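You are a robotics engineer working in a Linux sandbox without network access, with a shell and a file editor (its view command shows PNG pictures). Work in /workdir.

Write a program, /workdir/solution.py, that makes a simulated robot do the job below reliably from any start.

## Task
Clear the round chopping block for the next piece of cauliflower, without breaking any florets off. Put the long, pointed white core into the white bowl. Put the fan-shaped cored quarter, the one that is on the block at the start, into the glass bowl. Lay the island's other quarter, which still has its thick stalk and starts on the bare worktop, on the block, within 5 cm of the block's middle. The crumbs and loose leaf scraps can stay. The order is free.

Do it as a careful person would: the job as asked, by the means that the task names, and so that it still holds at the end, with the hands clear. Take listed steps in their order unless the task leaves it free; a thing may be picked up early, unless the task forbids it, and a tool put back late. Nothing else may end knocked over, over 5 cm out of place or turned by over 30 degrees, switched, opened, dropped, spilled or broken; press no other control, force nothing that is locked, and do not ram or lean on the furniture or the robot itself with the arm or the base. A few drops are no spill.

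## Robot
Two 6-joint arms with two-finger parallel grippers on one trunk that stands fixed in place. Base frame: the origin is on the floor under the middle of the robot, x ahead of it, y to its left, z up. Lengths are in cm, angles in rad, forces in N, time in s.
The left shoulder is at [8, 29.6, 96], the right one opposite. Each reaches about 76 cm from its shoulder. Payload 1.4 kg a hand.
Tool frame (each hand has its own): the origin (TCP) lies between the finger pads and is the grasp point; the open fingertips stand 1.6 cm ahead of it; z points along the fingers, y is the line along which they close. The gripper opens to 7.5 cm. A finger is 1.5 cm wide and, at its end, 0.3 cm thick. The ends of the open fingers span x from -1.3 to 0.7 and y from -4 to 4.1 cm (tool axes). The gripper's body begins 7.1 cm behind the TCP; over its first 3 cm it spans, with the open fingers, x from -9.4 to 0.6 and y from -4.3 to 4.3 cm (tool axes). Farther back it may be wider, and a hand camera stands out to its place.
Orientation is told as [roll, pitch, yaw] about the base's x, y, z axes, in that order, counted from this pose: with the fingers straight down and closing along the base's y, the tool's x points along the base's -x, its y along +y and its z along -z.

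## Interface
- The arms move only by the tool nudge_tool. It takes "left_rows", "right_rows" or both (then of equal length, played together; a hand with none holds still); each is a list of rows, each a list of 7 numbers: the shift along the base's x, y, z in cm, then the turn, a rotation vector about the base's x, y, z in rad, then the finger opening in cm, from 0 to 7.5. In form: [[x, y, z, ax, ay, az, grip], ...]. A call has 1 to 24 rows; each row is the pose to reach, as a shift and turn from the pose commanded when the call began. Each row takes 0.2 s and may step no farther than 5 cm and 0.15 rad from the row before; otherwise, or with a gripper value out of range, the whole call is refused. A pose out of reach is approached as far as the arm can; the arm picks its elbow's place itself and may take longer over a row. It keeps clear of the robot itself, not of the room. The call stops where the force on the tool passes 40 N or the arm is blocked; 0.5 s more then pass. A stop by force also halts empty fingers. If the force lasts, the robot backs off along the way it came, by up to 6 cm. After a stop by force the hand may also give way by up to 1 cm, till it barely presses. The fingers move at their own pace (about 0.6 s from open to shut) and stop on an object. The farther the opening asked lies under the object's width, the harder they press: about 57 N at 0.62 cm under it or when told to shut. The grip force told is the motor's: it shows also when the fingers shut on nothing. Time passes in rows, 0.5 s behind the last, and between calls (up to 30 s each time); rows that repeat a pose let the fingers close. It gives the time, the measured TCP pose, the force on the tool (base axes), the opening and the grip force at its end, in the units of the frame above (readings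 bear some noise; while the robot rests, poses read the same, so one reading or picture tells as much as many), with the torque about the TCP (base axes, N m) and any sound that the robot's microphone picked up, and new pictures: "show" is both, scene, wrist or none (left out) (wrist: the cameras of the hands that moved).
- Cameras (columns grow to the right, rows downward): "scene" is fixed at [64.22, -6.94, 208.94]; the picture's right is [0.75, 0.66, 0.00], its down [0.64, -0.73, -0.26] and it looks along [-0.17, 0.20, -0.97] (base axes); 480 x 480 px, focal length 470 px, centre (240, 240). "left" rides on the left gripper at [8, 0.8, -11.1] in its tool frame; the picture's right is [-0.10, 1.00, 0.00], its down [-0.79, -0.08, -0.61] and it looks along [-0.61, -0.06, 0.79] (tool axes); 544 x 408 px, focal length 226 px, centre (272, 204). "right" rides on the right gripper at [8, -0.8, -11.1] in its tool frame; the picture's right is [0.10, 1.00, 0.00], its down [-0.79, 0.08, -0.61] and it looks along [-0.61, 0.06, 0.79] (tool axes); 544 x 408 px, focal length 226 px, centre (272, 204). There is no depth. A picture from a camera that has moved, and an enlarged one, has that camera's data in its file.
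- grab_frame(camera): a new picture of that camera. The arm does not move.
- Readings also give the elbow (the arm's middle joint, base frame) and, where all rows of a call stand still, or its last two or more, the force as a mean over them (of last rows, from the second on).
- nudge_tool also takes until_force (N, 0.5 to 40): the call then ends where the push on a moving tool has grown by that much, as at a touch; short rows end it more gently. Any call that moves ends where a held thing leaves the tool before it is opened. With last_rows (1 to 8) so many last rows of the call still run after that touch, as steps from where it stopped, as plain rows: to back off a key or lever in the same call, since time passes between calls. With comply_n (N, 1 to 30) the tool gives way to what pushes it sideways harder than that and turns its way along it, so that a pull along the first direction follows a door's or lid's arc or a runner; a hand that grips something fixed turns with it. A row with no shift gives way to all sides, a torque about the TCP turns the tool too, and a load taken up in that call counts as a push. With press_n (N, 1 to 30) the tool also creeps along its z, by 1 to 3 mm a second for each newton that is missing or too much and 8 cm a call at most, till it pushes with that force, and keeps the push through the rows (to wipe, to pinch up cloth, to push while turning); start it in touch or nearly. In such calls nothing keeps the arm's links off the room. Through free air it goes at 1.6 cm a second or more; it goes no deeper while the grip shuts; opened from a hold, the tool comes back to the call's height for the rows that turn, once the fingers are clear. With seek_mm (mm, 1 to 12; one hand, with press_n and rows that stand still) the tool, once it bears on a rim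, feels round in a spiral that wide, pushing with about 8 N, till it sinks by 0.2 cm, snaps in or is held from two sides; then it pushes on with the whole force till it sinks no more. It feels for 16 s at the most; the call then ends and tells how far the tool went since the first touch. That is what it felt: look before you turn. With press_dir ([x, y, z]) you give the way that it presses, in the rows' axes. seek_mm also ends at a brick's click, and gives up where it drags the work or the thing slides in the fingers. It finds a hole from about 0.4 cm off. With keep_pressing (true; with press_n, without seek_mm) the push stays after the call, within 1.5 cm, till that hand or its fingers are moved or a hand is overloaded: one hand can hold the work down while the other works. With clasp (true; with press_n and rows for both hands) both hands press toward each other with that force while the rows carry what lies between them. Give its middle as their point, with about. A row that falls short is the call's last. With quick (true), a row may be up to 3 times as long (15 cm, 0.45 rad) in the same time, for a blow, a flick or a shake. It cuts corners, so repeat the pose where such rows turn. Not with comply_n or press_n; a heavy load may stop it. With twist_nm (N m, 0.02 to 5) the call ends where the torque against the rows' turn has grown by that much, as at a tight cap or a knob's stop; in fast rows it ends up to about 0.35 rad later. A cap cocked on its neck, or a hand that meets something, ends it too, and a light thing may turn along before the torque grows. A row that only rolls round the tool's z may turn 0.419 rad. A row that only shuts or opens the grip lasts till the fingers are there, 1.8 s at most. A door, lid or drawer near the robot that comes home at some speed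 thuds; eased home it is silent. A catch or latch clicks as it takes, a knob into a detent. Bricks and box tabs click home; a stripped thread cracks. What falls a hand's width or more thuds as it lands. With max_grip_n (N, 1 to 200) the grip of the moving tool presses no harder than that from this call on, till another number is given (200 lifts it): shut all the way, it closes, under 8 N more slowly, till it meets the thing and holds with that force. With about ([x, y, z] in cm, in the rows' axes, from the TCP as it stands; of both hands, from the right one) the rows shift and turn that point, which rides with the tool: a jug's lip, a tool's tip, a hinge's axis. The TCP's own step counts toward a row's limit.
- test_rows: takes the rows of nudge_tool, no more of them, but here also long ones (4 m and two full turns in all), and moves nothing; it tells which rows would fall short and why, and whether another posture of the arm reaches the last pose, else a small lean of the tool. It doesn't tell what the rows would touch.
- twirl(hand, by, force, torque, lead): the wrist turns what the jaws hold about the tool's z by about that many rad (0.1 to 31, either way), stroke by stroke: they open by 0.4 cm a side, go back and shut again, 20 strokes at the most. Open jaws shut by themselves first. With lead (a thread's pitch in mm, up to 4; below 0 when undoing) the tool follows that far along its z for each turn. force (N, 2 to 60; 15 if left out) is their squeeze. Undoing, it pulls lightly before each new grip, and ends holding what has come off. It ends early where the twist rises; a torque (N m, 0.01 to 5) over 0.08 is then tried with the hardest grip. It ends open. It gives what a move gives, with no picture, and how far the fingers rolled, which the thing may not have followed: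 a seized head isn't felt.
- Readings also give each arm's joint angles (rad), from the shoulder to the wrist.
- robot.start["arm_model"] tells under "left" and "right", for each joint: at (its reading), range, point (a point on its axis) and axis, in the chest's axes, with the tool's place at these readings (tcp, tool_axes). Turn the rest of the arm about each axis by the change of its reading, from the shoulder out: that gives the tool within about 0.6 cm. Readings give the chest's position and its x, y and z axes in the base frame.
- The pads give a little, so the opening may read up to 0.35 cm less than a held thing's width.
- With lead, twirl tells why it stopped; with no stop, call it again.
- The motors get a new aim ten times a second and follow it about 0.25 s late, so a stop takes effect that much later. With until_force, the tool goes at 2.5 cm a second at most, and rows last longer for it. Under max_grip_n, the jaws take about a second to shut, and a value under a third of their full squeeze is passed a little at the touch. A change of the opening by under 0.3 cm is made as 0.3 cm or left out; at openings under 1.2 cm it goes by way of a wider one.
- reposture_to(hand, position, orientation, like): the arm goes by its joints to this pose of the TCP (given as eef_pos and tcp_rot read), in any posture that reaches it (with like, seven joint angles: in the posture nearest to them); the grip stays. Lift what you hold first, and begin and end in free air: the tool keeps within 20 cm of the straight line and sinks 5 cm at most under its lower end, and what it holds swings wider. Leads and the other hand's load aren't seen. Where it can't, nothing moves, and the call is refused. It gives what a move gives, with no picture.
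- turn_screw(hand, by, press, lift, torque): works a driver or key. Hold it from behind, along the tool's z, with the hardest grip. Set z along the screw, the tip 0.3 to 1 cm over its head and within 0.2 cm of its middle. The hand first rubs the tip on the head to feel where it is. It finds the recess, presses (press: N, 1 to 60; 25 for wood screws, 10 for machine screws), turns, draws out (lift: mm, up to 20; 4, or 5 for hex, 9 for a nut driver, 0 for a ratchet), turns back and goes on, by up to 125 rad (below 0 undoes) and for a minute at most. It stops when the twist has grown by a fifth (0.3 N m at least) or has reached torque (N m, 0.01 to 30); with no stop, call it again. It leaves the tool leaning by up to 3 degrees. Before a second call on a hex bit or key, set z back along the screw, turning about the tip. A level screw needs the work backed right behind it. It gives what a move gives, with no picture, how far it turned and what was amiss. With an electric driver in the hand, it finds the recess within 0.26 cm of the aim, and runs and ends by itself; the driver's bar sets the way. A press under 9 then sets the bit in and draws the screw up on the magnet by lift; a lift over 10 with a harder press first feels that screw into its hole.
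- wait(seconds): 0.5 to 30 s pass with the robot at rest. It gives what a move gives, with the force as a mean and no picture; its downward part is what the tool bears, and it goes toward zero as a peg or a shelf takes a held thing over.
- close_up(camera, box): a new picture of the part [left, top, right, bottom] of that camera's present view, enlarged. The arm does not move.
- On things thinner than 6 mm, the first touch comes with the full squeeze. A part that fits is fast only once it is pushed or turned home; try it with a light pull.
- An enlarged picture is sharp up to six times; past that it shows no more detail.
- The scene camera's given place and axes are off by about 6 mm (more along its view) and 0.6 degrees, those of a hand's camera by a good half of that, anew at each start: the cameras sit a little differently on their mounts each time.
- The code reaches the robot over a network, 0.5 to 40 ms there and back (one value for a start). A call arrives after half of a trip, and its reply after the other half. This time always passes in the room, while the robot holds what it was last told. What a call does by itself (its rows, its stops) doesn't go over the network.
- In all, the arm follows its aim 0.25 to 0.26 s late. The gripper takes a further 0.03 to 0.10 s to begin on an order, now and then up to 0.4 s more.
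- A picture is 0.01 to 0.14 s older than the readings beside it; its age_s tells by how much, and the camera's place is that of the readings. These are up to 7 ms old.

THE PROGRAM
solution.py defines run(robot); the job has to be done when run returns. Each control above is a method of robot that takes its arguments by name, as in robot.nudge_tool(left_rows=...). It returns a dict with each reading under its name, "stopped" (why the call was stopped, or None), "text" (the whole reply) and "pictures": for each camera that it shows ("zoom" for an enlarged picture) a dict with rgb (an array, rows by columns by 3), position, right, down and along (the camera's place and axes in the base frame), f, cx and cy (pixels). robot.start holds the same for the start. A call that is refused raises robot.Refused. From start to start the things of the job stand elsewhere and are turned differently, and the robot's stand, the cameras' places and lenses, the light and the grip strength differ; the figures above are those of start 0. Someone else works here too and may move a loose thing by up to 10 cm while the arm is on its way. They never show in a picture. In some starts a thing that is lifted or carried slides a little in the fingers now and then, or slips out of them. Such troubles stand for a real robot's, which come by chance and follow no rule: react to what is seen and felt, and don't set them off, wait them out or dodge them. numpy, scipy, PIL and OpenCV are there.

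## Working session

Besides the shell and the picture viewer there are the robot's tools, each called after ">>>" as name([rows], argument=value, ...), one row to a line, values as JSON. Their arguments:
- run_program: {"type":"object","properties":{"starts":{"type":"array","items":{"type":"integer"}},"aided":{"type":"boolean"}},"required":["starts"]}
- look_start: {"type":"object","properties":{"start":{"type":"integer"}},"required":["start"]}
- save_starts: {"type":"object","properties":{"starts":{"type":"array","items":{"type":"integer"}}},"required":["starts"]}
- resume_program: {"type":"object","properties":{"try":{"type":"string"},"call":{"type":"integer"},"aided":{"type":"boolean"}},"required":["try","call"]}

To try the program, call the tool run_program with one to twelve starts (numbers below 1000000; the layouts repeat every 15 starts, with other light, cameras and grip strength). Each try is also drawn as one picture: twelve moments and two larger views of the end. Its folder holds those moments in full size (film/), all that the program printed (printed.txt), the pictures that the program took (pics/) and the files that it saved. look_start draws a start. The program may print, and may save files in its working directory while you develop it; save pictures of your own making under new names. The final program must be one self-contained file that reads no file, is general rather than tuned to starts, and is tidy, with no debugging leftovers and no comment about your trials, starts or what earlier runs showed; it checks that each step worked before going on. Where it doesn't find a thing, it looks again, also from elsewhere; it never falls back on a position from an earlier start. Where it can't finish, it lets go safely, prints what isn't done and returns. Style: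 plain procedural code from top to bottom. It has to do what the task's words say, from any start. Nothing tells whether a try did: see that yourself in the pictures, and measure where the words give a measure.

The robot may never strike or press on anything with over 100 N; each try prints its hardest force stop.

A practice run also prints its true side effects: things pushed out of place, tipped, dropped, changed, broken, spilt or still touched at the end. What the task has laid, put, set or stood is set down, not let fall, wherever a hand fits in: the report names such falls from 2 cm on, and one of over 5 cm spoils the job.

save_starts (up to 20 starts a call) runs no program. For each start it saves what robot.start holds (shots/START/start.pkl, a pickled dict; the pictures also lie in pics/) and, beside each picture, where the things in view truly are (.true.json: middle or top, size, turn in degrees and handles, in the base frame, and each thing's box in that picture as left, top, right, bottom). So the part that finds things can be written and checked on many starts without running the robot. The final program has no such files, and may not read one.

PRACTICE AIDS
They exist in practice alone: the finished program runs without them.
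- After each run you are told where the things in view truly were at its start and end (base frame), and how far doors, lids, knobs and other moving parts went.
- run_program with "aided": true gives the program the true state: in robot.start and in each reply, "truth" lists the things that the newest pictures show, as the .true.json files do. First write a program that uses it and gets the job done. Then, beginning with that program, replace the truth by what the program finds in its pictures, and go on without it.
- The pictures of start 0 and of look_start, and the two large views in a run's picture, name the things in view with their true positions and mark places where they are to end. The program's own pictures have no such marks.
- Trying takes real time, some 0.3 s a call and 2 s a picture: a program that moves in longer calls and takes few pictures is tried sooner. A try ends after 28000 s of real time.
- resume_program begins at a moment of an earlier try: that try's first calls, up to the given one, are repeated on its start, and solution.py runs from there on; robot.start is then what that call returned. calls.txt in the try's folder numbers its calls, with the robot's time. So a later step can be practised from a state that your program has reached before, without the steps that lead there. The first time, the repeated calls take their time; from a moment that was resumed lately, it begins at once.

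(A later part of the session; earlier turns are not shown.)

View /workdir/tmp/m1.png

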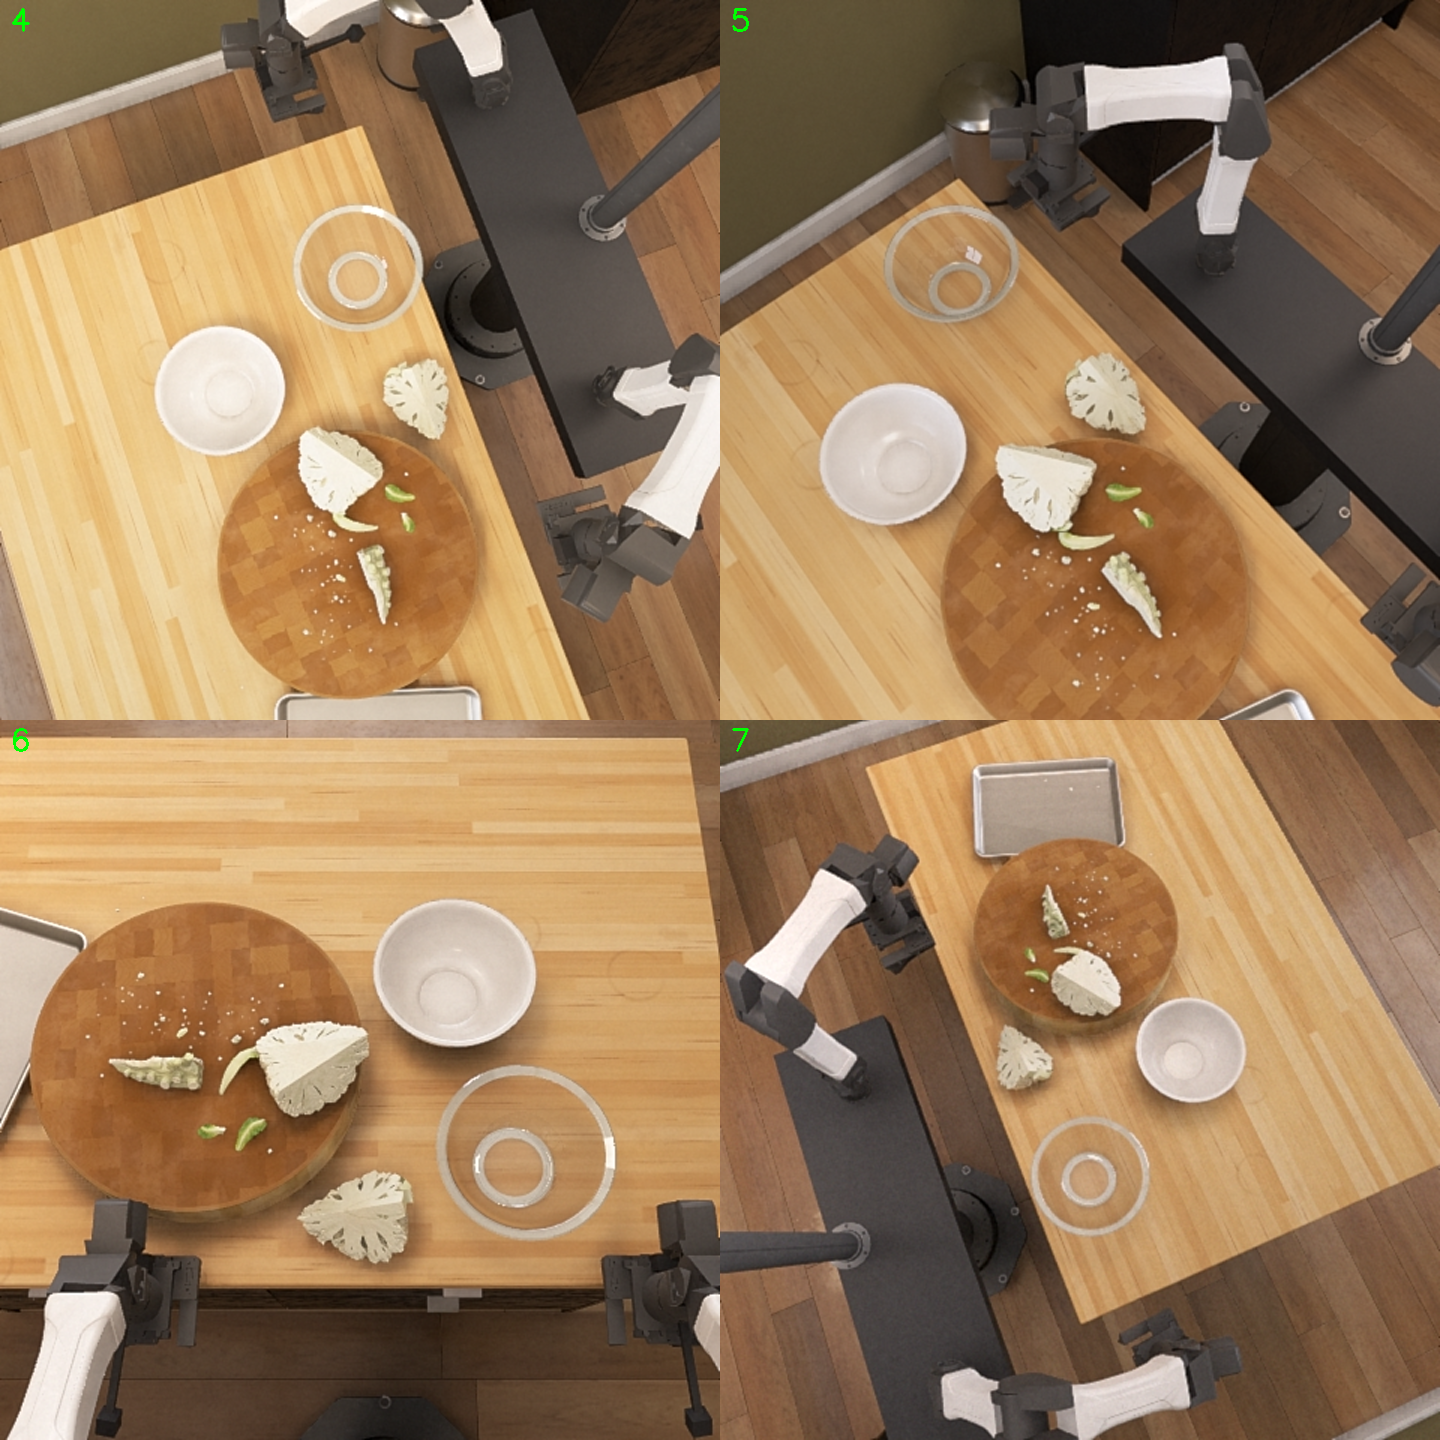

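```bash
cd /workdir; python3 -c "
import pickle, json, numpy as np
for i in [1,3,6,11,13]:
  print(i)
  for c in ['scene','left','right']:
    t=json.load(open(f'shots/{i}/pics/000_{c}.true.json'))['things']
    for o in t:
        if i==1 or o['name'] in ('round chopping block','pale leaf rib','east island top drawer'): print('  ',c,o)
"
cat > solution.py <<'EOF'
import numpy as np, pickle
def run(robot):
    s = robot.start
    print(s['truth'])
    cam = s['pictures']['scene']
    out = {}
    for o in s['truth']['scene'] if isinstance(s['truth'], dict) and 'scene' in s['truth'] else s['truth']:
        print(o)
    def proj(p):
        d = np.array(p) - cam['position']
        return cam['cx'] + cam['f'] * d @ cam['right'] / (d @ cam['along']), cam['cy'] + cam['f'] * d @ cam['down'] / (d @ cam['along'])
    T = s['truth']
    if isinstance(T, dict): T = T['things']
    for o in T:
        if o['name'] in ('cauliflower core','cored cauliflower quarter','cauliflower quarter'):
            u, v = proj(o['centre'])
            r = robot.close_up(camera='scene', box=[int(u-45), int(v-45), int(u+45), int(v+45)])
            print(r['text'], {k: (v if k != 'rgb' else v.shape) for k, v in r['pictures']['zoom'].items()})
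            print(r.keys())
            print(r.get('truth'))
EOF
```

```text
1
   scene {'name': 'cauliflower core', 'centre': [56.2, 44.8, 102.0], 'size': [11.5, 4.0, 5.6], 'yaw': 90.0, 'tilt': 0, 'foot_top_z': [99.2, 104.8], 'box': [198, 123, 223, 163]}
   scene {'name': 'white bowl', 'centre': [70.0, 8.0, 95.9], 'size': [20.6, 20.1, 9.1], 'yaw': 90.0, 'tilt': 0, 'foot_top_z': [91.4, 100.5], 'box': [290, 194, 379, 276]}
   scene {'name': 'cored cauliflower quarter', 'centre': [55.4, 26.8, 105.4], 'size': [7.3, 6.9, 3.3], 'yaw': 90.0, 'tilt': 0, 'foot_top_z': [103.7, 107.0], 'box': [223, 173, 255, 201]}
   scene {'name': 'glass bowl', 'centre': [45.6, -4.5, 96.1], 'size': [21.0, 20.5, 9.4], 'yaw': 76.0, 'tilt': 0, 'foot_top_z': [91.4, 100.8], 'box': [224, 285, 323, 384]}
   scene {'name': 'cauliflower quarter', 'centre': [40.0, 18.9, 98.4], 'size': [8.7, 5.3, 5.8], 'yaw': -90.0, 'tilt': 0, 'foot_top_z': [95.5, 101.3], 'box': [186, 245, 213, 274]}
   scene {'name': 'chopping block', 'top': [60.0, 40.0, 99.2], 'size': [28.0, 28.0], 'yaw': 90.0}
   scene {'name': 'small leaf scrap', 'centre': [49.2, 37.6, 99.5], 'size': [3.3, 1.9, 0.6], 'yaw': 90.0, 'tilt': 0, 'foot_top_z': [99.2, 99.8], 'box': [190, 172, 199, 182]}
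   scene {'name': 'cauliflower floret', 'centre': [39.6, 24.4, 95.1], 'size': [6.2, 6.0, 5.1], 'yaw': -90.0, 'tilt': 0, 'foot_top_z': [92.6, 97.7], 'box': [177, 235, 199, 256]}
   scene {'name': 'green leaf scrap', 'centre': [48.8, 32.9, 99.7], 'size': [3.5, 4.3, 0.9], 'yaw': 90.0, 'tilt': 0, 'foot_top_z': [99.2, 100.1], 'box': [192, 187, 212, 196]}
   scene {'name': 'cauliflower floret', 'centre': [37.3, 21.0, 94.0], 'size': [4.5, 5.1, 5.1], 'yaw': -90.0, 'tilt': 0, 'foot_top_z': [91.4, 96.5], 'box': [178, 256, 188, 275]}
   scene {'name': 'cauliflower floret', 'centre': [42.3, 21.4, 93.9], 'size': [4.7, 5.0, 5.0], 'yaw': -90.0, 'tilt': 0, 'foot_top_z': [91.4, 96.4], 'box': [198, 243, 215, 254]}
   scene {'name': 'cauliflower floret', 'centre': [37.2, 17.4, 94.4], 'size': [4.2, 5.8, 5.6], 'yaw': -90.0, 'tilt': 0, 'foot_top_z': [91.6, 97.3], 'box': [180, 265, 191, 284]}
   scene {'name': 'cauliflower floret', 'centre': [52.5, 28.6, 104.6], 'size': [4.2, 5.1, 4.9], 'yaw': 90.0, 'tilt': 0, 'foot_top_z': [102.1, 107.0], 'box': [215, 176, 228, 203]}
   scene {'name': 'cauliflower floret', 'centre': [37.8, 16.0, 96.5], 'size': [3.8, 4.9, 5.2], 'yaw': -90.0, 'tilt': 0, 'foot_top_z': [93.9, 99.1], 'box': [188, 269, 209, 286]}
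   scene {'name': 'cauliflower floret', 'centre': [42.8, 17.6, 94.2], 'size': [4.5, 5.9, 5.7], 'yaw': -90.0, 'tilt': 0, 'foot_top_z': [91.4, 97.1], 'box': [206, 253, 223, 274]}
   scene {'name': 'cauliflower floret', 'centre': [53.5, 27.0, 102.0], 'size': [5.7, 6.1, 5.6], 'yaw': 90.0, 'tilt': 0, 'foot_top_z': [99.2, 104.8], 'box': [220, 197, 234, 212]}
   left {'name': 'cauliflower core', 'centre': [56.2, 44.8, 102.0], 'size': [11.5, 4.0, 5.6], 'yaw': 90.0, 'tilt': 0, 'foot_top_z': [99.2, 104.8]}
   left {'name': 'white bowl', 'centre': [70.0, 8.0, 95.9], 'size': [20.6, 20.1, 9.1], 'yaw': 90.0, 'tilt': 0, 'foot_top_z': [91.4, 100.5], 'box': [46, 323, 135, 390]}
   left {'name': 'cored cauliflower quarter', 'centre': [55.4, 26.8, 105.4], 'size': [7.3, 6.9, 3.3], 'yaw': 90.0, 'tilt': 0, 'foot_top_z': [103.7, 107.0], 'box': [129, 374, 180, 400]}
   left {'name': 'glass bowl', 'centre': [45.6, -4.5, 96.1], 'size': [21.0, 20.5, 9.4], 'yaw': 76.0, 'tilt': 0, 'foot_top_z': [91.4, 100.8], 'box': [0, 267, 24, 357]}
   left {'name': 'cauliflower quarter', 'centre': [40.0, 18.9, 98.4], 'size': [8.7, 5.3, 5.8], 'yaw': -90.0, 'tilt': 0, 'foot_top_z': [95.5, 101.3], 'box': [22, 262, 108, 313]}
   left {'name': 'chopping block', 'top': [60.0, 40.0, 99.2], 'size': [28.0, 28.0], 'yaw': 90.0}
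   left {'name': 'small leaf scrap', 'centre': [49.2, 37.6, 99.5], 'size': [3.3, 1.9, 0.6], 'yaw': 90.0, 'tilt': 0, 'foot_top_z': [99.2, 99.8]}
   left {'name': 'cauliflower floret', 'centre': [39.6, 24.4, 95.1], 'size': [6.2, 6.0, 5.1], 'yaw': -90.0, 'tilt': 0, 'foot_top_z': [92.6, 97.7], 'box': [94, 239, 142, 279]}
   left {'name': 'green leaf scrap', 'centre': [48.8, 32.9, 99.7], 'size': [3.5, 4.3, 0.9], 'yaw': 90.0, 'tilt': 0, 'foot_top_z': [99.2, 100.1]}
   left {'name': 'cauliflower floret', 'centre': [37.3, 21.0, 94.0], 'size': [4.5, 5.1, 5.1], 'yaw': -90.0, 'tilt': 0, 'foot_top_z': [91.4, 96.5], 'box': [69, 229, 116, 265]}
   left {'name': 'cauliflower floret', 'centre': [42.3, 21.4, 93.9], 'size': [4.7, 5.0, 5.0], 'yaw': -90.0, 'tilt': 0, 'foot_top_z': [91.4, 96.4]}
   left {'name': 'cauliflower floret', 'centre': [37.2, 17.4, 94.4], 'size': [4.2, 5.8, 5.6], 'yaw': -90.0, 'tilt': 0, 'foot_top_z': [91.6, 97.3], 'box': [42, 230, 75, 268]}
   left {'name': 'cauliflower floret', 'centre': [52.5, 28.6, 104.6], 'size': [4.2, 5.1, 4.9], 'yaw': 90.0, 'tilt': 0, 'foot_top_z': [102.1, 107.0], 'box': [146, 349, 183, 395]}
   left {'name': 'cauliflower floret', 'centre': [37.8, 16.0, 96.5], 'size': [3.8, 4.9, 5.2], 'yaw': -90.0, 'tilt': 0, 'foot_top_z': [93.9, 99.1], 'box': [24, 247, 57, 290]}
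   left {'name': 'cauliflower floret', 'centre': [42.8, 17.6, 94.2], 'size': [4.5, 5.9, 5.7], 'yaw': -90.0, 'tilt': 0, 'foot_top_z': [91.4, 97.1]}
   left {'name': 'cauliflower floret', 'centre': [53.5, 27.0, 102.0], 'size': [5.7, 6.1, 5.6], 'yaw': 90.0, 'tilt': 0, 'foot_top_z': [99.2, 104.8], 'box': [139, 337, 169, 375]}
   right {'name': 'cauliflower core', 'centre': [56.2, 44.8, 102.0], 'size': [11.5, 4.0, 5.6], 'yaw': 90.0, 'tilt': 0, 'foot_top_z': [99.2, 104.8]}
   right {'name': 'white bowl', 'centre': [70.0, 8.0, 95.9], 'size': [20.6, 20.1, 9.1], 'yaw': 90.0, 'tilt': 0, 'foot_top_z': [91.4, 100.5]}
   right {'name': 'cored cauliflower quarter', 'centre': [55.4, 26.8, 105.4], 'size': [7.3, 6.9, 3.3], 'yaw': 90.0, 'tilt': 0, 'foot_top_z': [103.7, 107.0]}
   right {'name': 'glass bowl', 'centre': [45.6, -4.5, 96.1], 'size': [21.0, 20.5, 9.4], 'yaw': 76.0, 'tilt': 0, 'foot_top_z': [91.4, 100.8]}
   right {'name': 'cauliflower quarter', 'centre': [40.0, 18.9, 98.4], 'size': [8.7, 5.3, 5.8], 'yaw': -90.0, 'tilt': 0, 'foot_top_z': [95.5, 101.3]}
   right {'name': 'chopping block', 'top': [60.0, 40.0, 99.2], 'size': [28.0, 28.0], 'yaw': 90.0}
   right {'name': 'small leaf scrap', 'centre': [49.2, 37.6, 99.5], 'size': [3.3, 1.9, 0.6], 'yaw': 90.0, 'tilt': 0, 'foot_top_z': [99.2, 99.8]}
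   right {'name': 'cauliflower floret', 'centre': [39.6, 24.4, 95.1], 'size': [6.2, 6.0, 5.1], 'yaw': -90.0, 'tilt': 0, 'foot_top_z': [92.6, 97.7]}
   right {'name': 'green leaf scrap', 'centre': [48.8, 32.9, 99.7], 'size': [3.5, 4.3, 0.9], 'yaw': 90.0, 'tilt': 0, 'foot_top_z': [99.2, 100.1]}
   right {'name': 'cauliflower floret', 'centre': [37.3, 21.0, 94.0], 'size': [4.5, 5.1, 5.1], 'yaw': -90.0, 'tilt': 0, 'foot_top_z': [91.4, 96.5]}
   right {'name': 'cauliflower floret', 'centre': [42.3, 21.4, 93.9], 'size': [4.7, 5.0, 5.0], 'yaw': -90.0, 'tilt': 0, 'foot_top_z': [91.4, 96.4]}
   right {'name': 'cauliflower floret', 'centre': [37.2, 17.4, 94.4], 'size': [4.2, 5.8, 5.6], 'yaw': -90.0, 'tilt': 0, 'foot_top_z': [91.6, 97.3]}
   right {'name': 'cauliflower floret', 'centre': [52.5, 28.6, 104.6], 'size': [4.2, 5.1, 4.9], 'yaw': 90.0, 'tilt': 0, 'foot_top_z': [102.1, 107.0]}
   right {'name': 'cauliflower floret', 'centre': [37.8, 16.0, 96.5], 'size': [3.8, 4.9, 5.2], 'yaw': -90.0, 'tilt': 0, 'foot_top_z': [93.9, 99.1]}
   right {'name': 'cauliflower floret', 'centre': [42.8, 17.6, 94.2], 'size': [4.5, 5.9, 5.7], 'yaw': -90.0, 'tilt': 0, 'foot_top_z': [91.4, 97.1]}
   right {'name': 'cauliflower floret', 'centre': [53.5, 27.0, 102.0], 'size': [5.7, 6.1, 5.6], 'yaw': 90.0, 'tilt': 0, 'foot_top_z': [99.2, 104.8]}
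3
6
11
13
```

>>> run_program(starts=[6], aided=true)

```text
start 6: the program ran to its end; ended at 0 s after 3 calls; force stops 0; side effects: none; picture: runs/002_start6/film.png
truly, at the start (base frame, cm): cauliflower core middle [61.2, 29.8, 102.0], turned 90.0 degrees; white bowl middle [75.0, -7.0, 95.9], turned 90.0 degrees; cored cauliflower quarter middle [60.4, 11.8, 105.4], turned 90.0 degrees; glass bowl middle [51.6, -14.5, 96.1], turned 7.0 degrees; cauliflower quarter middle [45.0, 3.9, 98.4], turned -90.0 degrees; chopping block top [65.0, 25.0, 99.2], turned 90.0 degrees; cauliflower floret middle [44.6, 9.4, 95.1], turned -90.0 degrees; small leaf scrap middle [54.2, 22.6, 99.5], turned 90.0 degrees; cauliflower floret middle [42.3, 6.0, 94.0], turned -90.0 degrees; green leaf scrap middle [53.8, 17.9, 99.7], turned 90.0 degrees; cauliflower floret middle [47.3, 6.4, 93.9], turned -90.0 degrees; cauliflower floret middle [42.2, 2.4, 94.4], turned -90.0 degrees; cauliflower floret middle [47.8, 2.6, 94.2], turned -90.0 degrees; cauliflower floret middle [42.8, 1.0, 96.5], turned -90.0 degrees; cauliflower floret middle [47.6, 1.4, 96.4], turned -90.0 degrees; cauliflower leaf middle [47.7, 0.2, 96.7], turned -90.0 degrees
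truly, at the end (base frame, cm): cauliflower core middle [61.2, 29.8, 102.0], turned 90.0 degrees; white bowl middle [75.0, -7.0, 95.9], turned 90.0 degrees; cored cauliflower quarter middle [60.4, 11.8, 105.4], turned 90.0 degrees; glass bowl middle [51.6, -14.5, 96.1], turned 7.0 degrees; cauliflower quarter middle [45.0, 3.9, 98.4], turned -90.0 degrees; chopping block top [65.0, 25.0, 99.2], turned 90.0 degrees; cauliflower floret middle [44.6, 9.4, 95.1], turned -90.0 degrees; small leaf scrap middle [54.2, 22.6, 99.5], turned 90.0 degrees; cauliflower floret middle [42.3, 6.0, 94.0], turned -90.0 degrees; green leaf scrap middle [53.8, 17.9, 99.7], turned 90.0 degrees; cauliflower floret middle [47.3, 6.4, 93.9], turned -90.0 degrees; cauliflower floret middle [42.2, 2.4, 94.4], turned -90.0 degrees; cauliflower floret middle [47.8, 2.6, 94.2], turned -90.0 degrees; cauliflower floret middle [42.8, 1.0, 96.5], turned -90.0 degrees; cauliflower floret middle [47.6, 1.4, 96.4], turned -90.0 degrees; cauliflower leaf middle [47.7, 0.2, 96.7], turned -90.0 degrees
), 'right': array([-0.0022, -1.    ,  0.    ]), 'down': array([-0.9482,  0.0021, -0.3176]), 'along': array([ 3.176e-01, -7.000e-04, -9.482e-01]), 'f': 3080.6, 'cx': 218.7, 'cy': -192.0, 'age_s': 0.061, 'rgb': (480, 480, 3)}
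dict_keys(['stopped', 'text', '5.33 times; it has an f, cx and cy of its own', 'truth', 'pictures'])
[{'name': 'cauliflower core', 'centre': [61.2, 29.8, 102.0], 'size': [11.5, 4.0, 5.6], 'yaw': 90.0, 'tilt': 0, 'foot_top_z': [99.2, 104.8]}, {'name': 'white bowl', 'centre': [75.0, -7.0, 95.9], 'size': [20.6, 20.1, 9.1], 'yaw': 90.0, 'tilt': 0, 'foot_top_z': [91.4, 100.5]}, {'name': 'cored cauliflower quarter', 'centre': [60.4, 11.8, 105.4], 'size': [7.3, 6.9, 3.3], 'yaw': 90.0, 'tilt': 0, 'foot_top_z': [103.7, 107.0]}, {'name': 'glass bowl', 'centre': [51.6, -14.5, 96.1], 'size': [21.0, 20.5, 9.4], 'yaw': 7.0, 'tilt': 0, 'foot_top_z': [91.4, 100.8]}, {'name': 'cauliflower quarter', 'centre': [45.0, 3.9, 98.4], 'size': [8.7, 5.3, 5.8], 'yaw': -90.0, 'tilt': 0, 'foot_top_z': [95.5, 101.3]}, {'name': 'chopping block', 'top': [65.0, 25.0, 99.2], 'size': [28.0, 28.0], 'yaw': 90.0}, {'name': 'cauliflower floret', 'centre': [44.6, 9.4, 95.1], 'size': [6.2, 6.0, 5.1], 'yaw': -90.0, 'tilt': 0, 'foot_top_z': [92.6, 97.7]}, {'name': 'small leaf scrap', 'centre': [54.2, 22.6, 99.5], 'size': [3.3, 1.9, 0.6], 'yaw': 90.0, 'tilt': 0, 'foot_top_z': [99.2, 99.8]}, {'name': 'cauliflower floret', 'centre': [42.3, 6.0, 94.0], 'size': [4.5, 5.1, 5.1], 'yaw': -90.0, 'tilt': 0, 'foot_top_z': [91.4, 96.5]}, {'name': 'green leaf scrap', 'centre': [53.8, 17.9, 99.7], 'size': [3.5, 4.3, 0.9], 'yaw': 90.0, 'tilt': 0, 'foot_top_z': [99.2, 100.1]}, {'name': 'cauliflower floret', 'centre': [47.3, 6.4, 93.9], 'size': [4.7, 5.0, 5.0], 'yaw': -90.0, 'tilt': 0, 'foot_top_z': [91.4, 96.4]}, {'name': 'cauliflower floret', 'centre': [42.2, 2.4, 94.4], 'size': [4.2, 5.8, 5.6], 'yaw': -90.0, 'tilt': 0, 'foot_top_z': [91.6, 97.3]}, {'name': 'cauliflower floret', 'centre': [47.8, 2.6, 94.2], 'size': [4.5, 5.9, 5.7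], 'yaw': -90.0, 'tilt': 0, 'foot_top_z': [91.4, 97.1]}, {'name': 'cauliflower floret', 'centre': [42.8, 1.0, 96.5], 'size': [3.8, 4.9, 5.2], 'yaw': -90.0, 'tilt': 0, 'foot_top_z': [93.9, 99.1]}, {'name': 'cauliflower floret', 'centre': [47.6, 1.4, 96.4], 'size': [3.9, 4.9, 5.3], 'yaw': -90.0, 'tilt': 0, 'foot_top_z': [93.8, 99.1]}, {'name': 'cauliflower leaf', 'centre': [47.7, 0.2, 96.7], 'size': [2.7, 4.2, 7.2], 'yaw': -90.0, 'tilt': 0, 'foot_top_z': [93.1, 100.3]}]
```

```bash
cd /workdir; ls -R runs/002_start6; cat runs/002_start6/calls.txt; python3 -c "
import cv2,glob,numpy as np
f=sorted(glob.glob('runs/002_start6/pics/*zoom*.png'));print(f)
cv2.imwrite('tmp/a.png',np.hstack([cv2.imread(x) for x in f]))"
```

```text
runs/002_start6:
calls.txt
film
film.png
pics
printed.txt
solution.py

runs/002_start6/film:
00_0s.png
01_0s.png
02_0s.png
03_0s.png
04_0s.png
05_0s.png
06_0s.png
07_0s.png
08_0s.png
09_0s.png
10_0s.png
11_0s.png

runs/002_start6/pics:
000_left.json
000_left.png
000_right.json
000_right.png
000_scene.json
000_scene.png
001_zoom.json
001_zoom.png
002_zoom.json
002_zoom.png
003_zoom.json
003_zoom.png
1 0.0 s close_up
2 0.1 s close_up
3 0.1 s close_up
['runs/002_start6/pics/001_zoom.png', 'runs/002_start6/pics/002_zoom.png', 'runs/002_start6/pics/003_zoom.png']
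```

View /workdir/tmp/a.png

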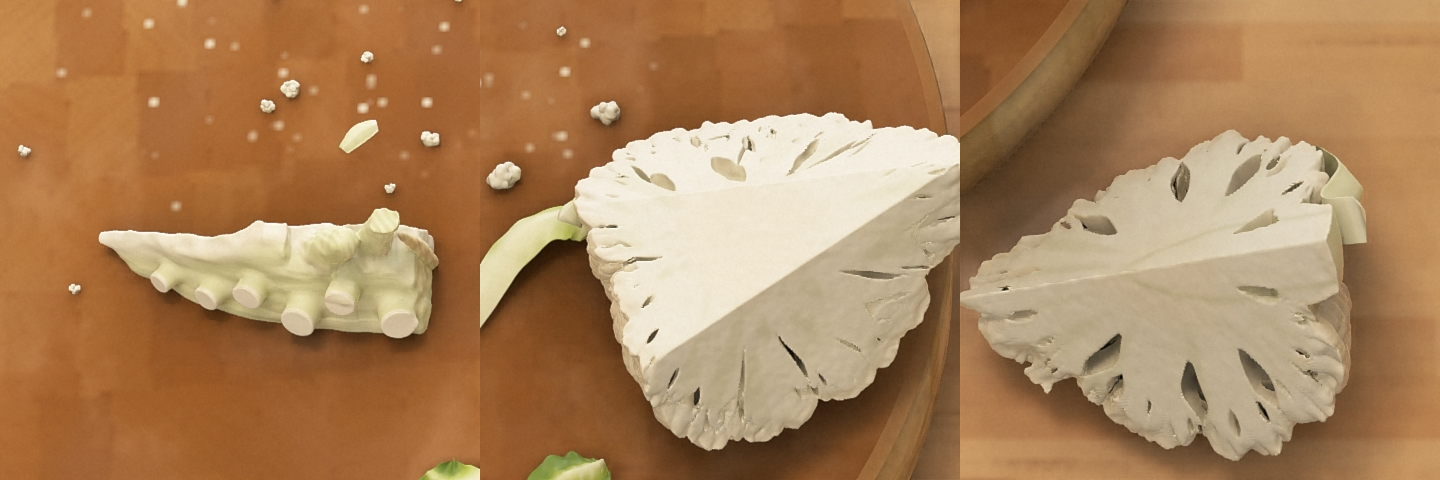

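View /workdir/runs/002_start6/film.png

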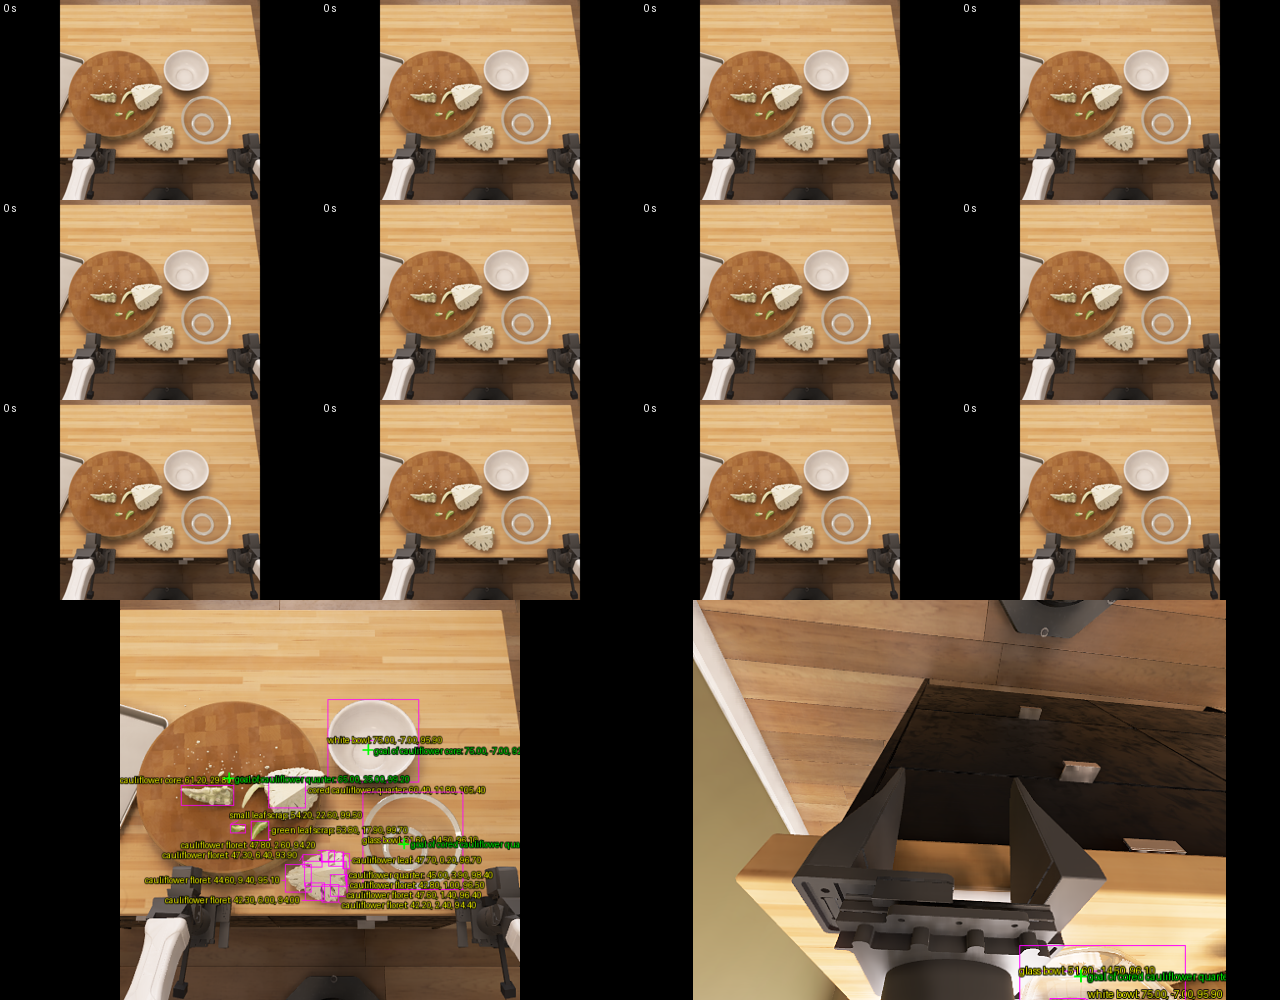

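```bash
cd /workdir; cat > kin.py <<'EOF'
import numpy as np
from scipy.spatial.transform import Rotation as Rot
R0 = np.diag([-1., 1., -1.])
def rpy2R(rpy): return Rot.from_euler('xyz', rpy).as_matrix() @ R0
def R2rpy(R): return Rot.from_matrix(R @ R0.T).as_euler('xyz')
def rv(v): return Rot.from_rotvec(v).as_matrix()
def rlog(R): return Rot.from_matrix(R).as_rotvec()
IDX=[0,1,3,4,5,6]
def axrot(a, t):
    K=np.array([[0,-a[2],a[1]],[a[2],0,-a[0]],[-a[1],a[0],0]])
    return np.eye(3)+np.sin(t)*K+(1-np.cos(t))*K@K
def make_arm(start, hand):
    m=start['arm_model'][hand]; c=np.array(start['chest position'])
    ax=np.array(m['axis'])[IDX]; ax/=np.linalg.norm(ax,axis=1)[:,None]
    return dict(at=np.array(m['at'])[IDX], rng=np.array(m['range'])[IDX], pt=np.array(m['point'])[IDX]+c, ax=ax, tcp=np.array(m['tcp'])+c, R=Rot.from_matrix(np.array(m['tool_axes']).T).as_matrix())
def fk(a,q):
    R=np.eye(3); t=np.zeros(3); P=[];A=[]
    for i in range(6):
        P.append(R@a['pt'][i]+t); A.append(R@a['ax'][i])
        Q=axrot(a['ax'][i], q[i]-a['at'][i])
        t=R@(a['pt'][i]-Q@a['pt'][i])+t; R=R@Q
    return R@a['tcp']+t, R@a['R'], np.array(P), np.array(A)
def ik(a,p,R,q0=None,it=60):
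    q=(a['at'] if q0 is None else np.array(q0)).copy()
    for _ in range(it):
        pp,RR,P,A=fk(a,q)
        e=np.r_[p-pp, 20*rlog(R@RR.T)]
        if np.abs(e).max()<0.01: break
        J=np.vstack([np.cross(A,pp-P).T,20*A.T])
        dq=np.linalg.solve(J.T@J+0.5*np.eye(6),J.T@e)
        dq*=min(1,0.4/np.abs(dq).max())
        q=np.clip(q+dq,a['rng'][:,0],a['rng'][:,1])
    return q, np.linalg.norm(e)
EOF
python3 -c "
from kin import *
import pickle
s=pickle.load(open('shots/1/start.pkl','rb'))
for h in ['left','right']:
    a=make_arm(s,h)
    print(fk(a,a['at'])[:2], rpy2R(s[h+'_tcp_rot']))
    q=np.array([0,0,np.pi/2,0,np.pi/2,0])
    p,R,P,A=fk(a,q); print(p.round(2),R.round(3),P.round(2),A.round(3),sep='\n')
a=make_arm(s,'left')
for z in [95,100,105,110,120]:
    row=[]
    for pit in range(0,100,10):
        best=0;q=a['at'];lo=None
        for r in range(20,90):
            q2,e=ik(a,np.array([6+r,30,z]),rpy2R([0,-np.radians(pit),0]),q)
            if e<0.1:
                best=r;q=q2
                if lo is None: lo=r
        row.append((lo,best))
    print(z,row)
"

```

```text
(array([ 23.81,  46.11, 103.42]), array([[-0.99995548, -0.00609504,  0.00720364],
       [-0.0061044 ,  0.99998055, -0.00127798],
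       [-0.00719571, -0.0013219 , -0.99997324]])) [[-0.999963   -0.00498597  0.00700984]
 [-0.00499986  0.99998557 -0.00196497]
 [-0.00699994 -0.00199995 -0.9999735 ]]
[ 56.54  30.   124.01]
[[-0.  0.  1.]
 [-0.  1. -0.]
 [-1. -0. -0.]]
[[  6.    30.01  91.91]
 [  8.    30.01  96.  ]
 [  8.    30.01 122.4 ]
 [ 32.5   30.01 128.4 ]
 [ 39.9   30.   132.35]
 [ 43.43  30.01 128.4 ]]
[[ 0.  0. -1.]
 [ 0.  1.  0.]
 [ 0.  1.  0.]
 [ 0.  1.  0.]
 [ 0. -0.  1.]
 [-1.  0.  0.]]
(array([ 37.84, -40.63,  88.45]), array([[-0.99996856, -0.0074133 ,  0.00281538],
       [-0.0073868 ,  0.99992937,  0.0093105 ],
       [-0.0028842 ,  0.00928941, -0.99995269]])) [[-0.999971   -0.00702666  0.0029368 ]
 [-0.00699991  0.99993481  0.00902066]
 [-0.003       0.00899984 -0.999955  ]]
[ 56.53 -29.99 123.99]
[[ 0. -0.  1.]
 [-0.  1.  0.]
 [-1. -0.  0.]]
[[  6.   -29.99  91.91]
 [  8.   -29.99  96.  ]
 [  8.   -29.99 122.4 ]
 [ 32.51 -29.99 128.4 ]
 [ 39.91 -29.99 132.34]
 [ 43.44 -29.99 128.4 ]]
[[ 0.  0.  1.]
 [-0.  1.  0.]
 [-0.  1.  0.]
 [-0.  1.  0.]
 [ 0.  0. -1.]
 [ 1.  0.  0.]]
95 [(20, 41), (20, 47), (20, 52), (20, 57), (20, 61), (20, 66), (20, 70), (20, 73), (29, 76), (34, 77)]
100 [(20, 35), (20, 43), (20, 49), (20, 54), (20, 59), (20, 64), (20, 68), (20, 72), (21, 75), (24, 77)]
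105 [(None, 0), (20, 36), (20, 45), (20, 50), (20, 56), (20, 61), (20, 66), (20, 70), (20, 73), (22, 76)]
110 [(None, 0), (None, 0), (20, 36), (20, 46), (20, 52), (20, 57), (20, 62), (20, 67), (20, 71), (20, 74)]
120 [(None, 0), (None, 0), (None, 0), (None, 0), (23, 36), (20, 46), (20, 53), (20, 59), (20, 65), (20, 69)]
```

```bash
cd /workdir; cat > mot.py <<'EOF'
def pose(r, h): return np.array(r[h+'_eef_pos']), rpy2R(r[h+'_tcp_rot'])
def joints(r, h): return np.array(r[h+'_joint angles'])[IDX]
class S: pass
def init(robot):
    S.robot=robot; S.r=robot.start; S.arm={h:make_arm(robot.start,h) for h in ('left','right')} if 'arm_model' in robot.start else {h:canon_arm(h) for h in ('left','right')}
    S.grip={h:(7.5 if robot.start[h+'_grip_force']<3 else 0) for h in ('left','right')}
def canon_arm(h):
    y=30 if h=='left' else -30; s=1 if h=='left' else -1
    return dict(at=np.array([0,0,np.pi/2,0,np.pi/2,0]), rng=np.array([[-2.58309, 3.01942], [-1.53589, 2.05949], [0.03491, 3.05433], [-1.53589, 1.53589], [0.03491, 3.10669], [-2.05949, 2.05949]]),
      pt=np.array([[6,y,91.91],[8,y,96],[8,y,122.4],[32.5,y,128.4],[39.9,y,132.35],[43.43,y,128.4]]), ax=np.array([[0,0,-s],[0,1,0],[0,1,0],[0,1,0],[0,0,s],[-s,0,0.]]), tcp=np.array([56.54,y,124.0]), R=np.array([[0,0,1],[0,1,0],[-1,0,0.]]))
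def brief(h):
    r=S.r
    return f"{h} t={r['time']} p={r[h+'_eef_pos']} rot={r[h+'_tcp_rot']} F={r[h+'_contact_force']} w={r[h+'_width']} gf={r[h+'_grip_force']} stop={r['stopped']}"
def send(h, rows, **kw):
    r=S.robot.nudge_tool(**{h+'_rows':[[float(x) for x in row] for row in rows]}, **kw)
    S.r=r
    return r
def line(h, p, R=None, step=3.0, turn=0.12, grip=None, **kw):
    if grip is not None: S.grip[h]=grip
    for _ in range(10):
        p0,Ra=pose(S.r,h)
        d=np.array(p)-p0; w=np.zeros(3) if R is None else rlog(R@Ra.T)
        n=max(1,int(np.ceil(max(np.linalg.norm(d)/step,np.linalg.norm(w)/turn))))
        rows=[np.r_[d*k/n,w*k/n,S.grip[h]] for k in range(1,min(n,24)+1)]
        r=send(h,rows,**(kw if n<=24 else {k:v for k,v in kw.items() if k!='show'}))
        if n<=24 or r['stopped']: return r
def jmove(h,p,R,**kw):
    a=S.arm[h]; q0=joints(S.r,h); q1,e=ik(a,np.array(p,float),R,q0,200)
    if e>0.2: print('unreachable',h,p,e)
    n=4
    while True:
        path=[fk(a,q0+(q1-q0)*k/n)[:2] for k in range(n+1)]
        if max(max(np.linalg.norm(b[0]-c[0])/4,np.linalg.norm(rlog(b[1]@c[1].T))/0.14) for b,c in zip(path,path[1:]))<=1: break
        n+=1
    for i in range(0,n,24):
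        p0,Ra=path[i]
        r=send(h,[np.r_[pp-p0,rlog(RR@Ra.T),S.grip[h]] for pp,RR in path[i+1:i+25]],**(kw if i+24>=n else {}))
        if r['stopped']: break
    return r
def tool(yaw,pitch,roll=0):
    return rv([0,0,np.radians(yaw)])@rv([0,-np.radians(pitch),0])@R0@rv([0,0,np.radians(roll)])
def proj(cam,p):
    d=np.array(p)-cam['position']
    return np.stack([cam['cx']+cam['f']*(d@cam['right'])/(d@cam['along']), cam['cy']+cam['f']*(d@cam['down'])/(d@cam['along'])],-1)
def zoom(camname,cam,p,rad):
    u,v=proj(cam,p); k=cam['f']*rad/((np.array(p)-cam['position'])@cam['along'])
    H,W=cam['rgb'].shape[:2]
    box=[int(max(0,u-k)),int(max(0,v-k)),int(min(W,u+k)),int(min(H,v+k))]
    try: return S.robot.close_up(camera=camname,box=box)
    except S.robot.Refused as e: print('refused',e)
EOF
python3 - <<'EOF'
exec(open('/workdir/kin.py').read()); exec(open('/workdir/mot.py').read())
# candidate view poses (layout 1)
def campose(p,R,h):
    c=p+R@np.array([8,0.8 if h=='left' else -0.8,-11.1]); return c
for h,p,y,pi in [('left',(30,19,112),0,30),('left',(24,19,103),0,45),('left',(38,36,112),-80,35),('left',(46,27,116),0,45),('left',(42,32,110),-10,50),('left',(50,44,112),-70,45),('right',(38,3,112),80,35),('right',(50,8,112),70,55),('right',(36,6,104),70,55),('right',(52,12,110),70,65)]:
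    a=canon_arm(h);q,e=ik(a,np.array(p,float),tool(y,pi),np.array([0,0.2,2,.9,1.57,0]),300);print(h,p,y,pi,q.round(2),round(e,2),campose(np.array(p),tool(y,pi),h).round(1))
EOF
```

```text
left (30, 19, 112) 0 30 [ 0.51 -0.17  1.43  1.42  1.82  0.45] 0.01 [ 17.5  19.8 117.6]
left (24, 19, 103) 0 45 [ 0.87 -0.64  2.17  1.04  2.14  0.69] 0.01 [ 10.5  19.8 105.2]
left (38, 36, 112) -80 35 [-0.37  0.61  0.04  1.54  0.97 -1.78] 25.91 [ 36.5  48.9 116.5]
left (46, 27, 116) 0 45 [0.1  0.12 1.1  1.13 1.64 0.07] 0.0 [ 32.5  27.8 118.2]
left (42, 32, 110) -10 50 [-0.14 -0.2   1.73  0.77  1.33 -0.21] 0.0 [ 28.7  35.2 111. ]
left (50, 44, 112) -70 45 [-0.5   0.87  0.03  1.54  0.78 -1.73] 15.63 [ 46.1  57.  114.2]
right (38, 3, 112) 80 35 [ 0.72  0.77  0.19  1.54  1.2  -0.58] 1.06 [ 36.5  -9.9 116.5]
right (50, 8, 112) 70 55 [ 0.6   0.71  0.59  0.94  1.08 -0.37] 1.47 [ 46.1  -5.1 111.8]
right (36, 6, 104) 70 55 [ 0.77  0.13  1.7   0.4   1.21 -0.27] 0.01 [ 32.1  -7.1 103.8]
right (52, 12, 110) 70 65 [ 0.62  0.86  0.48  0.75  1.03 -0.28] 0.0 [ 48.2  -0.9 107.4]
```

```bash
cd /workdir; cat > exp.py <<'EOF'
def run(robot):
    init(robot)
    Q=np.array([40,19.5,96.5]); C=np.array([55.4,26,103.5]); K=np.array([56.2,44.8,102])
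    line('right',(26,-42,112),tool(0,35)); print(brief('right'))
    line('left',(24,46,116),tool(0,40)); print(brief('left'))
    seq=[('left',(30,19,112),0,35,[Q]),('left',(27,19,104),0,50,[Q]),('left',(42,30,111),-10,50,[Q,C]),('left',(46,27,114),0,45,[C]),('left',(46,44,112),0,50,[K]),
         ('left',(36,34,108),-45,50,[Q,C]),('left',(30,46,116),0,45,[]),
         ('right',(30,-10,116),50,55,[]),('right',(37,7,108),70,55,[Q]),('right',(50,12,112),70,65,[C,Q]),('right',(46,12,109),50,60,[C,Q])]
    for h,p,y,pi,zs in seq:
        r=jmove(h,p,tool(y,pi),show='both'); print(brief(h))
        for z in zs: zoom(h,r['pictures'][h],z,9)
EOF
cat kin.py mot.py exp.py > solution.py
```

```text
(no output)
```

>>> run_program(starts=[1], aided=true)

```text
start 1: the program ran to its end; ended at 23 s after 26 calls; force stops 0; side effects: none; picture: runs/003_start1/film.png
truly, at the start (base frame, cm): cauliflower core middle [56.2, 44.8, 102.0], turned 90.0 degrees; white bowl middle [70.0, 8.0, 95.9], turned 90.0 degrees; cored cauliflower quarter middle [55.4, 26.8, 105.4], turned 90.0 degrees; glass bowl middle [45.6, -4.5, 96.1], turned 76.0 degrees; cauliflower quarter middle [40.0, 18.9, 98.4], turned -90.0 degrees; chopping block top [60.0, 40.0, 99.2], turned 90.0 degrees; small leaf scrap middle [49.2, 37.6, 99.5], turned 90.0 degrees; cauliflower floret middle [39.6, 24.4, 95.1], turned -90.0 degrees; green leaf scrap middle [48.8, 32.9, 99.7], turned 90.0 degrees; cauliflower floret middle [37.3, 21.0, 94.0], turned -90.0 degrees; cauliflower floret middle [42.3, 21.4, 93.9], turned -90.0 degrees; cauliflower floret middle [37.2, 17.4, 94.4], turned -90.0 degrees; cauliflower floret middle [52.5, 28.6, 104.6], turned 90.0 degrees; cauliflower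 floret middle [37.8, 16.0, 96.5], turned -90.0 degrees; cauliflower floret middle [42.8, 17.6, 94.2], turned -90.0 degrees; cauliflower floret middle [53.5, 27.0, 102.0], turned 90.0 degrees
truly, at the end (base frame, cm): cauliflower core middle [56.2, 44.8, 102.0], turned 90.0 degrees; white bowl middle [70.0, 8.0, 95.9], turned 90.0 degrees; cored cauliflower quarter middle [55.4, 26.8, 105.4], turned 90.0 degrees; glass bowl middle [45.6, -4.5, 96.1], turned 76.0 degrees; cauliflower quarter middle [40.0, 18.9, 98.4], turned -90.0 degrees; chopping block top [60.0, 40.0, 99.2], turned 90.0 degrees; cauliflower leaf middle [42.7, 15.2, 96.7], turned -90.0 degrees; cauliflower floret middle [42.6, 16.4, 96.4], turned -90.0 degrees; cauliflower floret middle [37.8, 16.0, 96.5], turned -90.0 degrees; cauliflower floret middle [58.1, 21.8, 104.6], turned 90.0 degrees; cauliflower floret middle [42.8, 17.6, 94.2], turned -90.0 degrees; cauliflower floret middle [55.0, 23.3, 102.5], turned 90.0 degrees; cauliflower floret middle [37.2, 17.4, 94.4], turned -90.0 degrees; cauliflower floret middle [42.3, 21.4, 93.9], turned -90.0 degrees; cauliflower floret middle [53.5, 27.0, 102.0], turned 90.0 degrees; cauliflower floret middle [52.5, 28.6, 104.6], turned 90.0 degrees
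right t=2.3 p=[26.04, -42.09, 111.6] rot=[0.004, -0.604, -0.005] F=[1.2, 1.6, -3.5] w=7.51 gf=0.1 stop=None
left t=3.4 p=[24.0, 46.14, 107.0] rot=[0.0, -0.228, 0.009] F=[2.0, 0.3, 0.3] w=7.51 gf=0.0 stop=None
left t=5.6 p=[29.78, 18.71, 111.94] rot=[0.01, -0.6, -0.012] F=[0.8, 1.8, -4.4] w=7.51 gf=0.0 stop=None
left t=7.1 p=[27.04, 19.3, 104.5] rot=[-0.007, -0.887, 0.006] F=[1.8, -2.3, 4.9] w=7.51 gf=0.1 stop=None
left t=9.1 p=[41.83, 29.87, 111.09] rot=[-0.014, -0.873, -0.157] F=[-4.2, -1.6, -5.9] w=7.51 gf=0.0 stop=None
left t=10.4 p=[46.14, 27.05, 114.11] rot=[0.005, -0.796, -0.011] F=[-4.8, 2.4, -5.6] w=7.51 gf=0.0 stop=None
left t=12.1 p=[46.01, 43.86, 112.19] rot=[0.002, -0.867, 0.004] F=[-1.4, -0.4, -1.1] w=7.51 gf=0.2 stop=None
left t=14.0 p=[36.12, 34.32, 107.46] rot=[0.006, -0.869, -0.785] F=[0.9, -0.9, -1.0] w=7.51 gf=0.0 stop=None
left t=15.8 p=[30.06, 45.68, 115.78] rot=[-0.011, -0.791, -0.007] F=[0.5, -1.3, -2.1] w=7.51 gf=0.0 stop=None
right t=18.6 p=[29.57, -10.15, 116.37] rot=[0.0, -0.958, 0.882] F=[0.2, -1.0, 0.1] w=7.51 gf=0.0 stop=None
right t=20.3 p=[37.34, 6.68, 107.52] rot=[0.009, -0.953, 1.197] F=[-2.2, -2.4, 0.0] w=7.51 gf=0.0 stop=None
right t=22.0 p=[50.0, 12.31, 113.07] rot=[-0.033, -1.154, 1.26] F=[3.9, 3.3, 2.7] w=7.51 gf=0.1 stop=None
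right t=23.4 p=[46.36, 12.07, 108.07] rot=[0.007, -1.037, 0.876] F=[0.0, -0.6, -1.5] w=7.51 gf=0.0 stop=None
```

```bash
cd /workdir; cat > mont.py <<'EOF'
import sys,cv2,glob,numpy as np,os
# usage: mont.py out cols cell rot180 files...
out,cols,cell,rot=sys.argv[1],int(sys.argv[2]),int(sys.argv[3]),int(sys.argv[4]); fs=sys.argv[5:]
ims=[]
for f in fs:
    im=cv2.imread(f)
    if rot and 'scene' not in f: im=im[::-1,::-1].copy()
    s=cell/max(im.shape[:2]); im=cv2.resize(im,None,fx=s,fy=s,interpolation=cv2.INTER_AREA if s<1 else cv2.INTER_CUBIC)
    cv2.putText(im,os.path.basename(f)[:-4],(5,16),0,0.5,(0,255,0),1); ims.append(im)
H=max(i.shape[0] for i in ims);W=max(i.shape[1] for i in ims)
rows=-(-len(ims)//cols); M=np.zeros((rows*H,cols*W,3),np.uint8)
for k,i in enumerate(ims): M[k//cols*H:k//cols*H+i.shape[0],k%cols*W:k%cols*W+i.shape[1]]=i
cv2.imwrite(out,M)
EOF
ls runs/003_start1/pics/*.png | tr '\n' ' '; python3 mont.py tmp/a.png 4 480 1 runs/003_start1/pics/*zoom.png
```

```text
runs/003_start1/pics/000_left.png runs/003_start1/pics/000_right.png runs/003_start1/pics/000_scene.png runs/003_start1/pics/003_left.png runs/003_start1/pics/003_scene.png runs/003_start1/pics/004_zoom.png runs/003_start1/pics/005_left.png runs/003_start1/pics/005_scene.png runs/003_start1/pics/006_zoom.png runs/003_start1/pics/007_left.png runs/003_start1/pics/007_scene.png runs/003_start1/pics/008_zoom.png runs/003_start1/pics/009_zoom.png runs/003_start1/pics/010_left.png runs/003_start1/pics/010_scene.png runs/003_start1/pics/011_zoom.png runs/003_start1/pics/012_left.png runs/003_start1/pics/012_scene.png runs/003_start1/pics/013_zoom.png runs/003_start1/pics/014_left.png runs/003_start1/pics/014_scene.png runs/003_start1/pics/015_zoom.png runs/003_start1/pics/016_zoom.png runs/003_start1/pics/017_left.png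 runs/003_start1/pics/017_scene.png runs/003_start1/pics/018_right.png runs/003_start1/pics/018_scene.png runs/003_start1/pics/019_right.png runs/003_start1/pics/019_scene.png runs/003_start1/pics/020_zoom.png runs/003_start1/pics/021_right.png runs/003_start1/pics/021_scene.png runs/003_start1/pics/022_zoom.png runs/003_start1/pics/023_zoom.png runs/003_start1/pics/024_right.png runs/003_start1/pics/024_scene.png runs/003_start1/pics/025_zoom.png runs/003_start1/pics/026_zoom.png 
```

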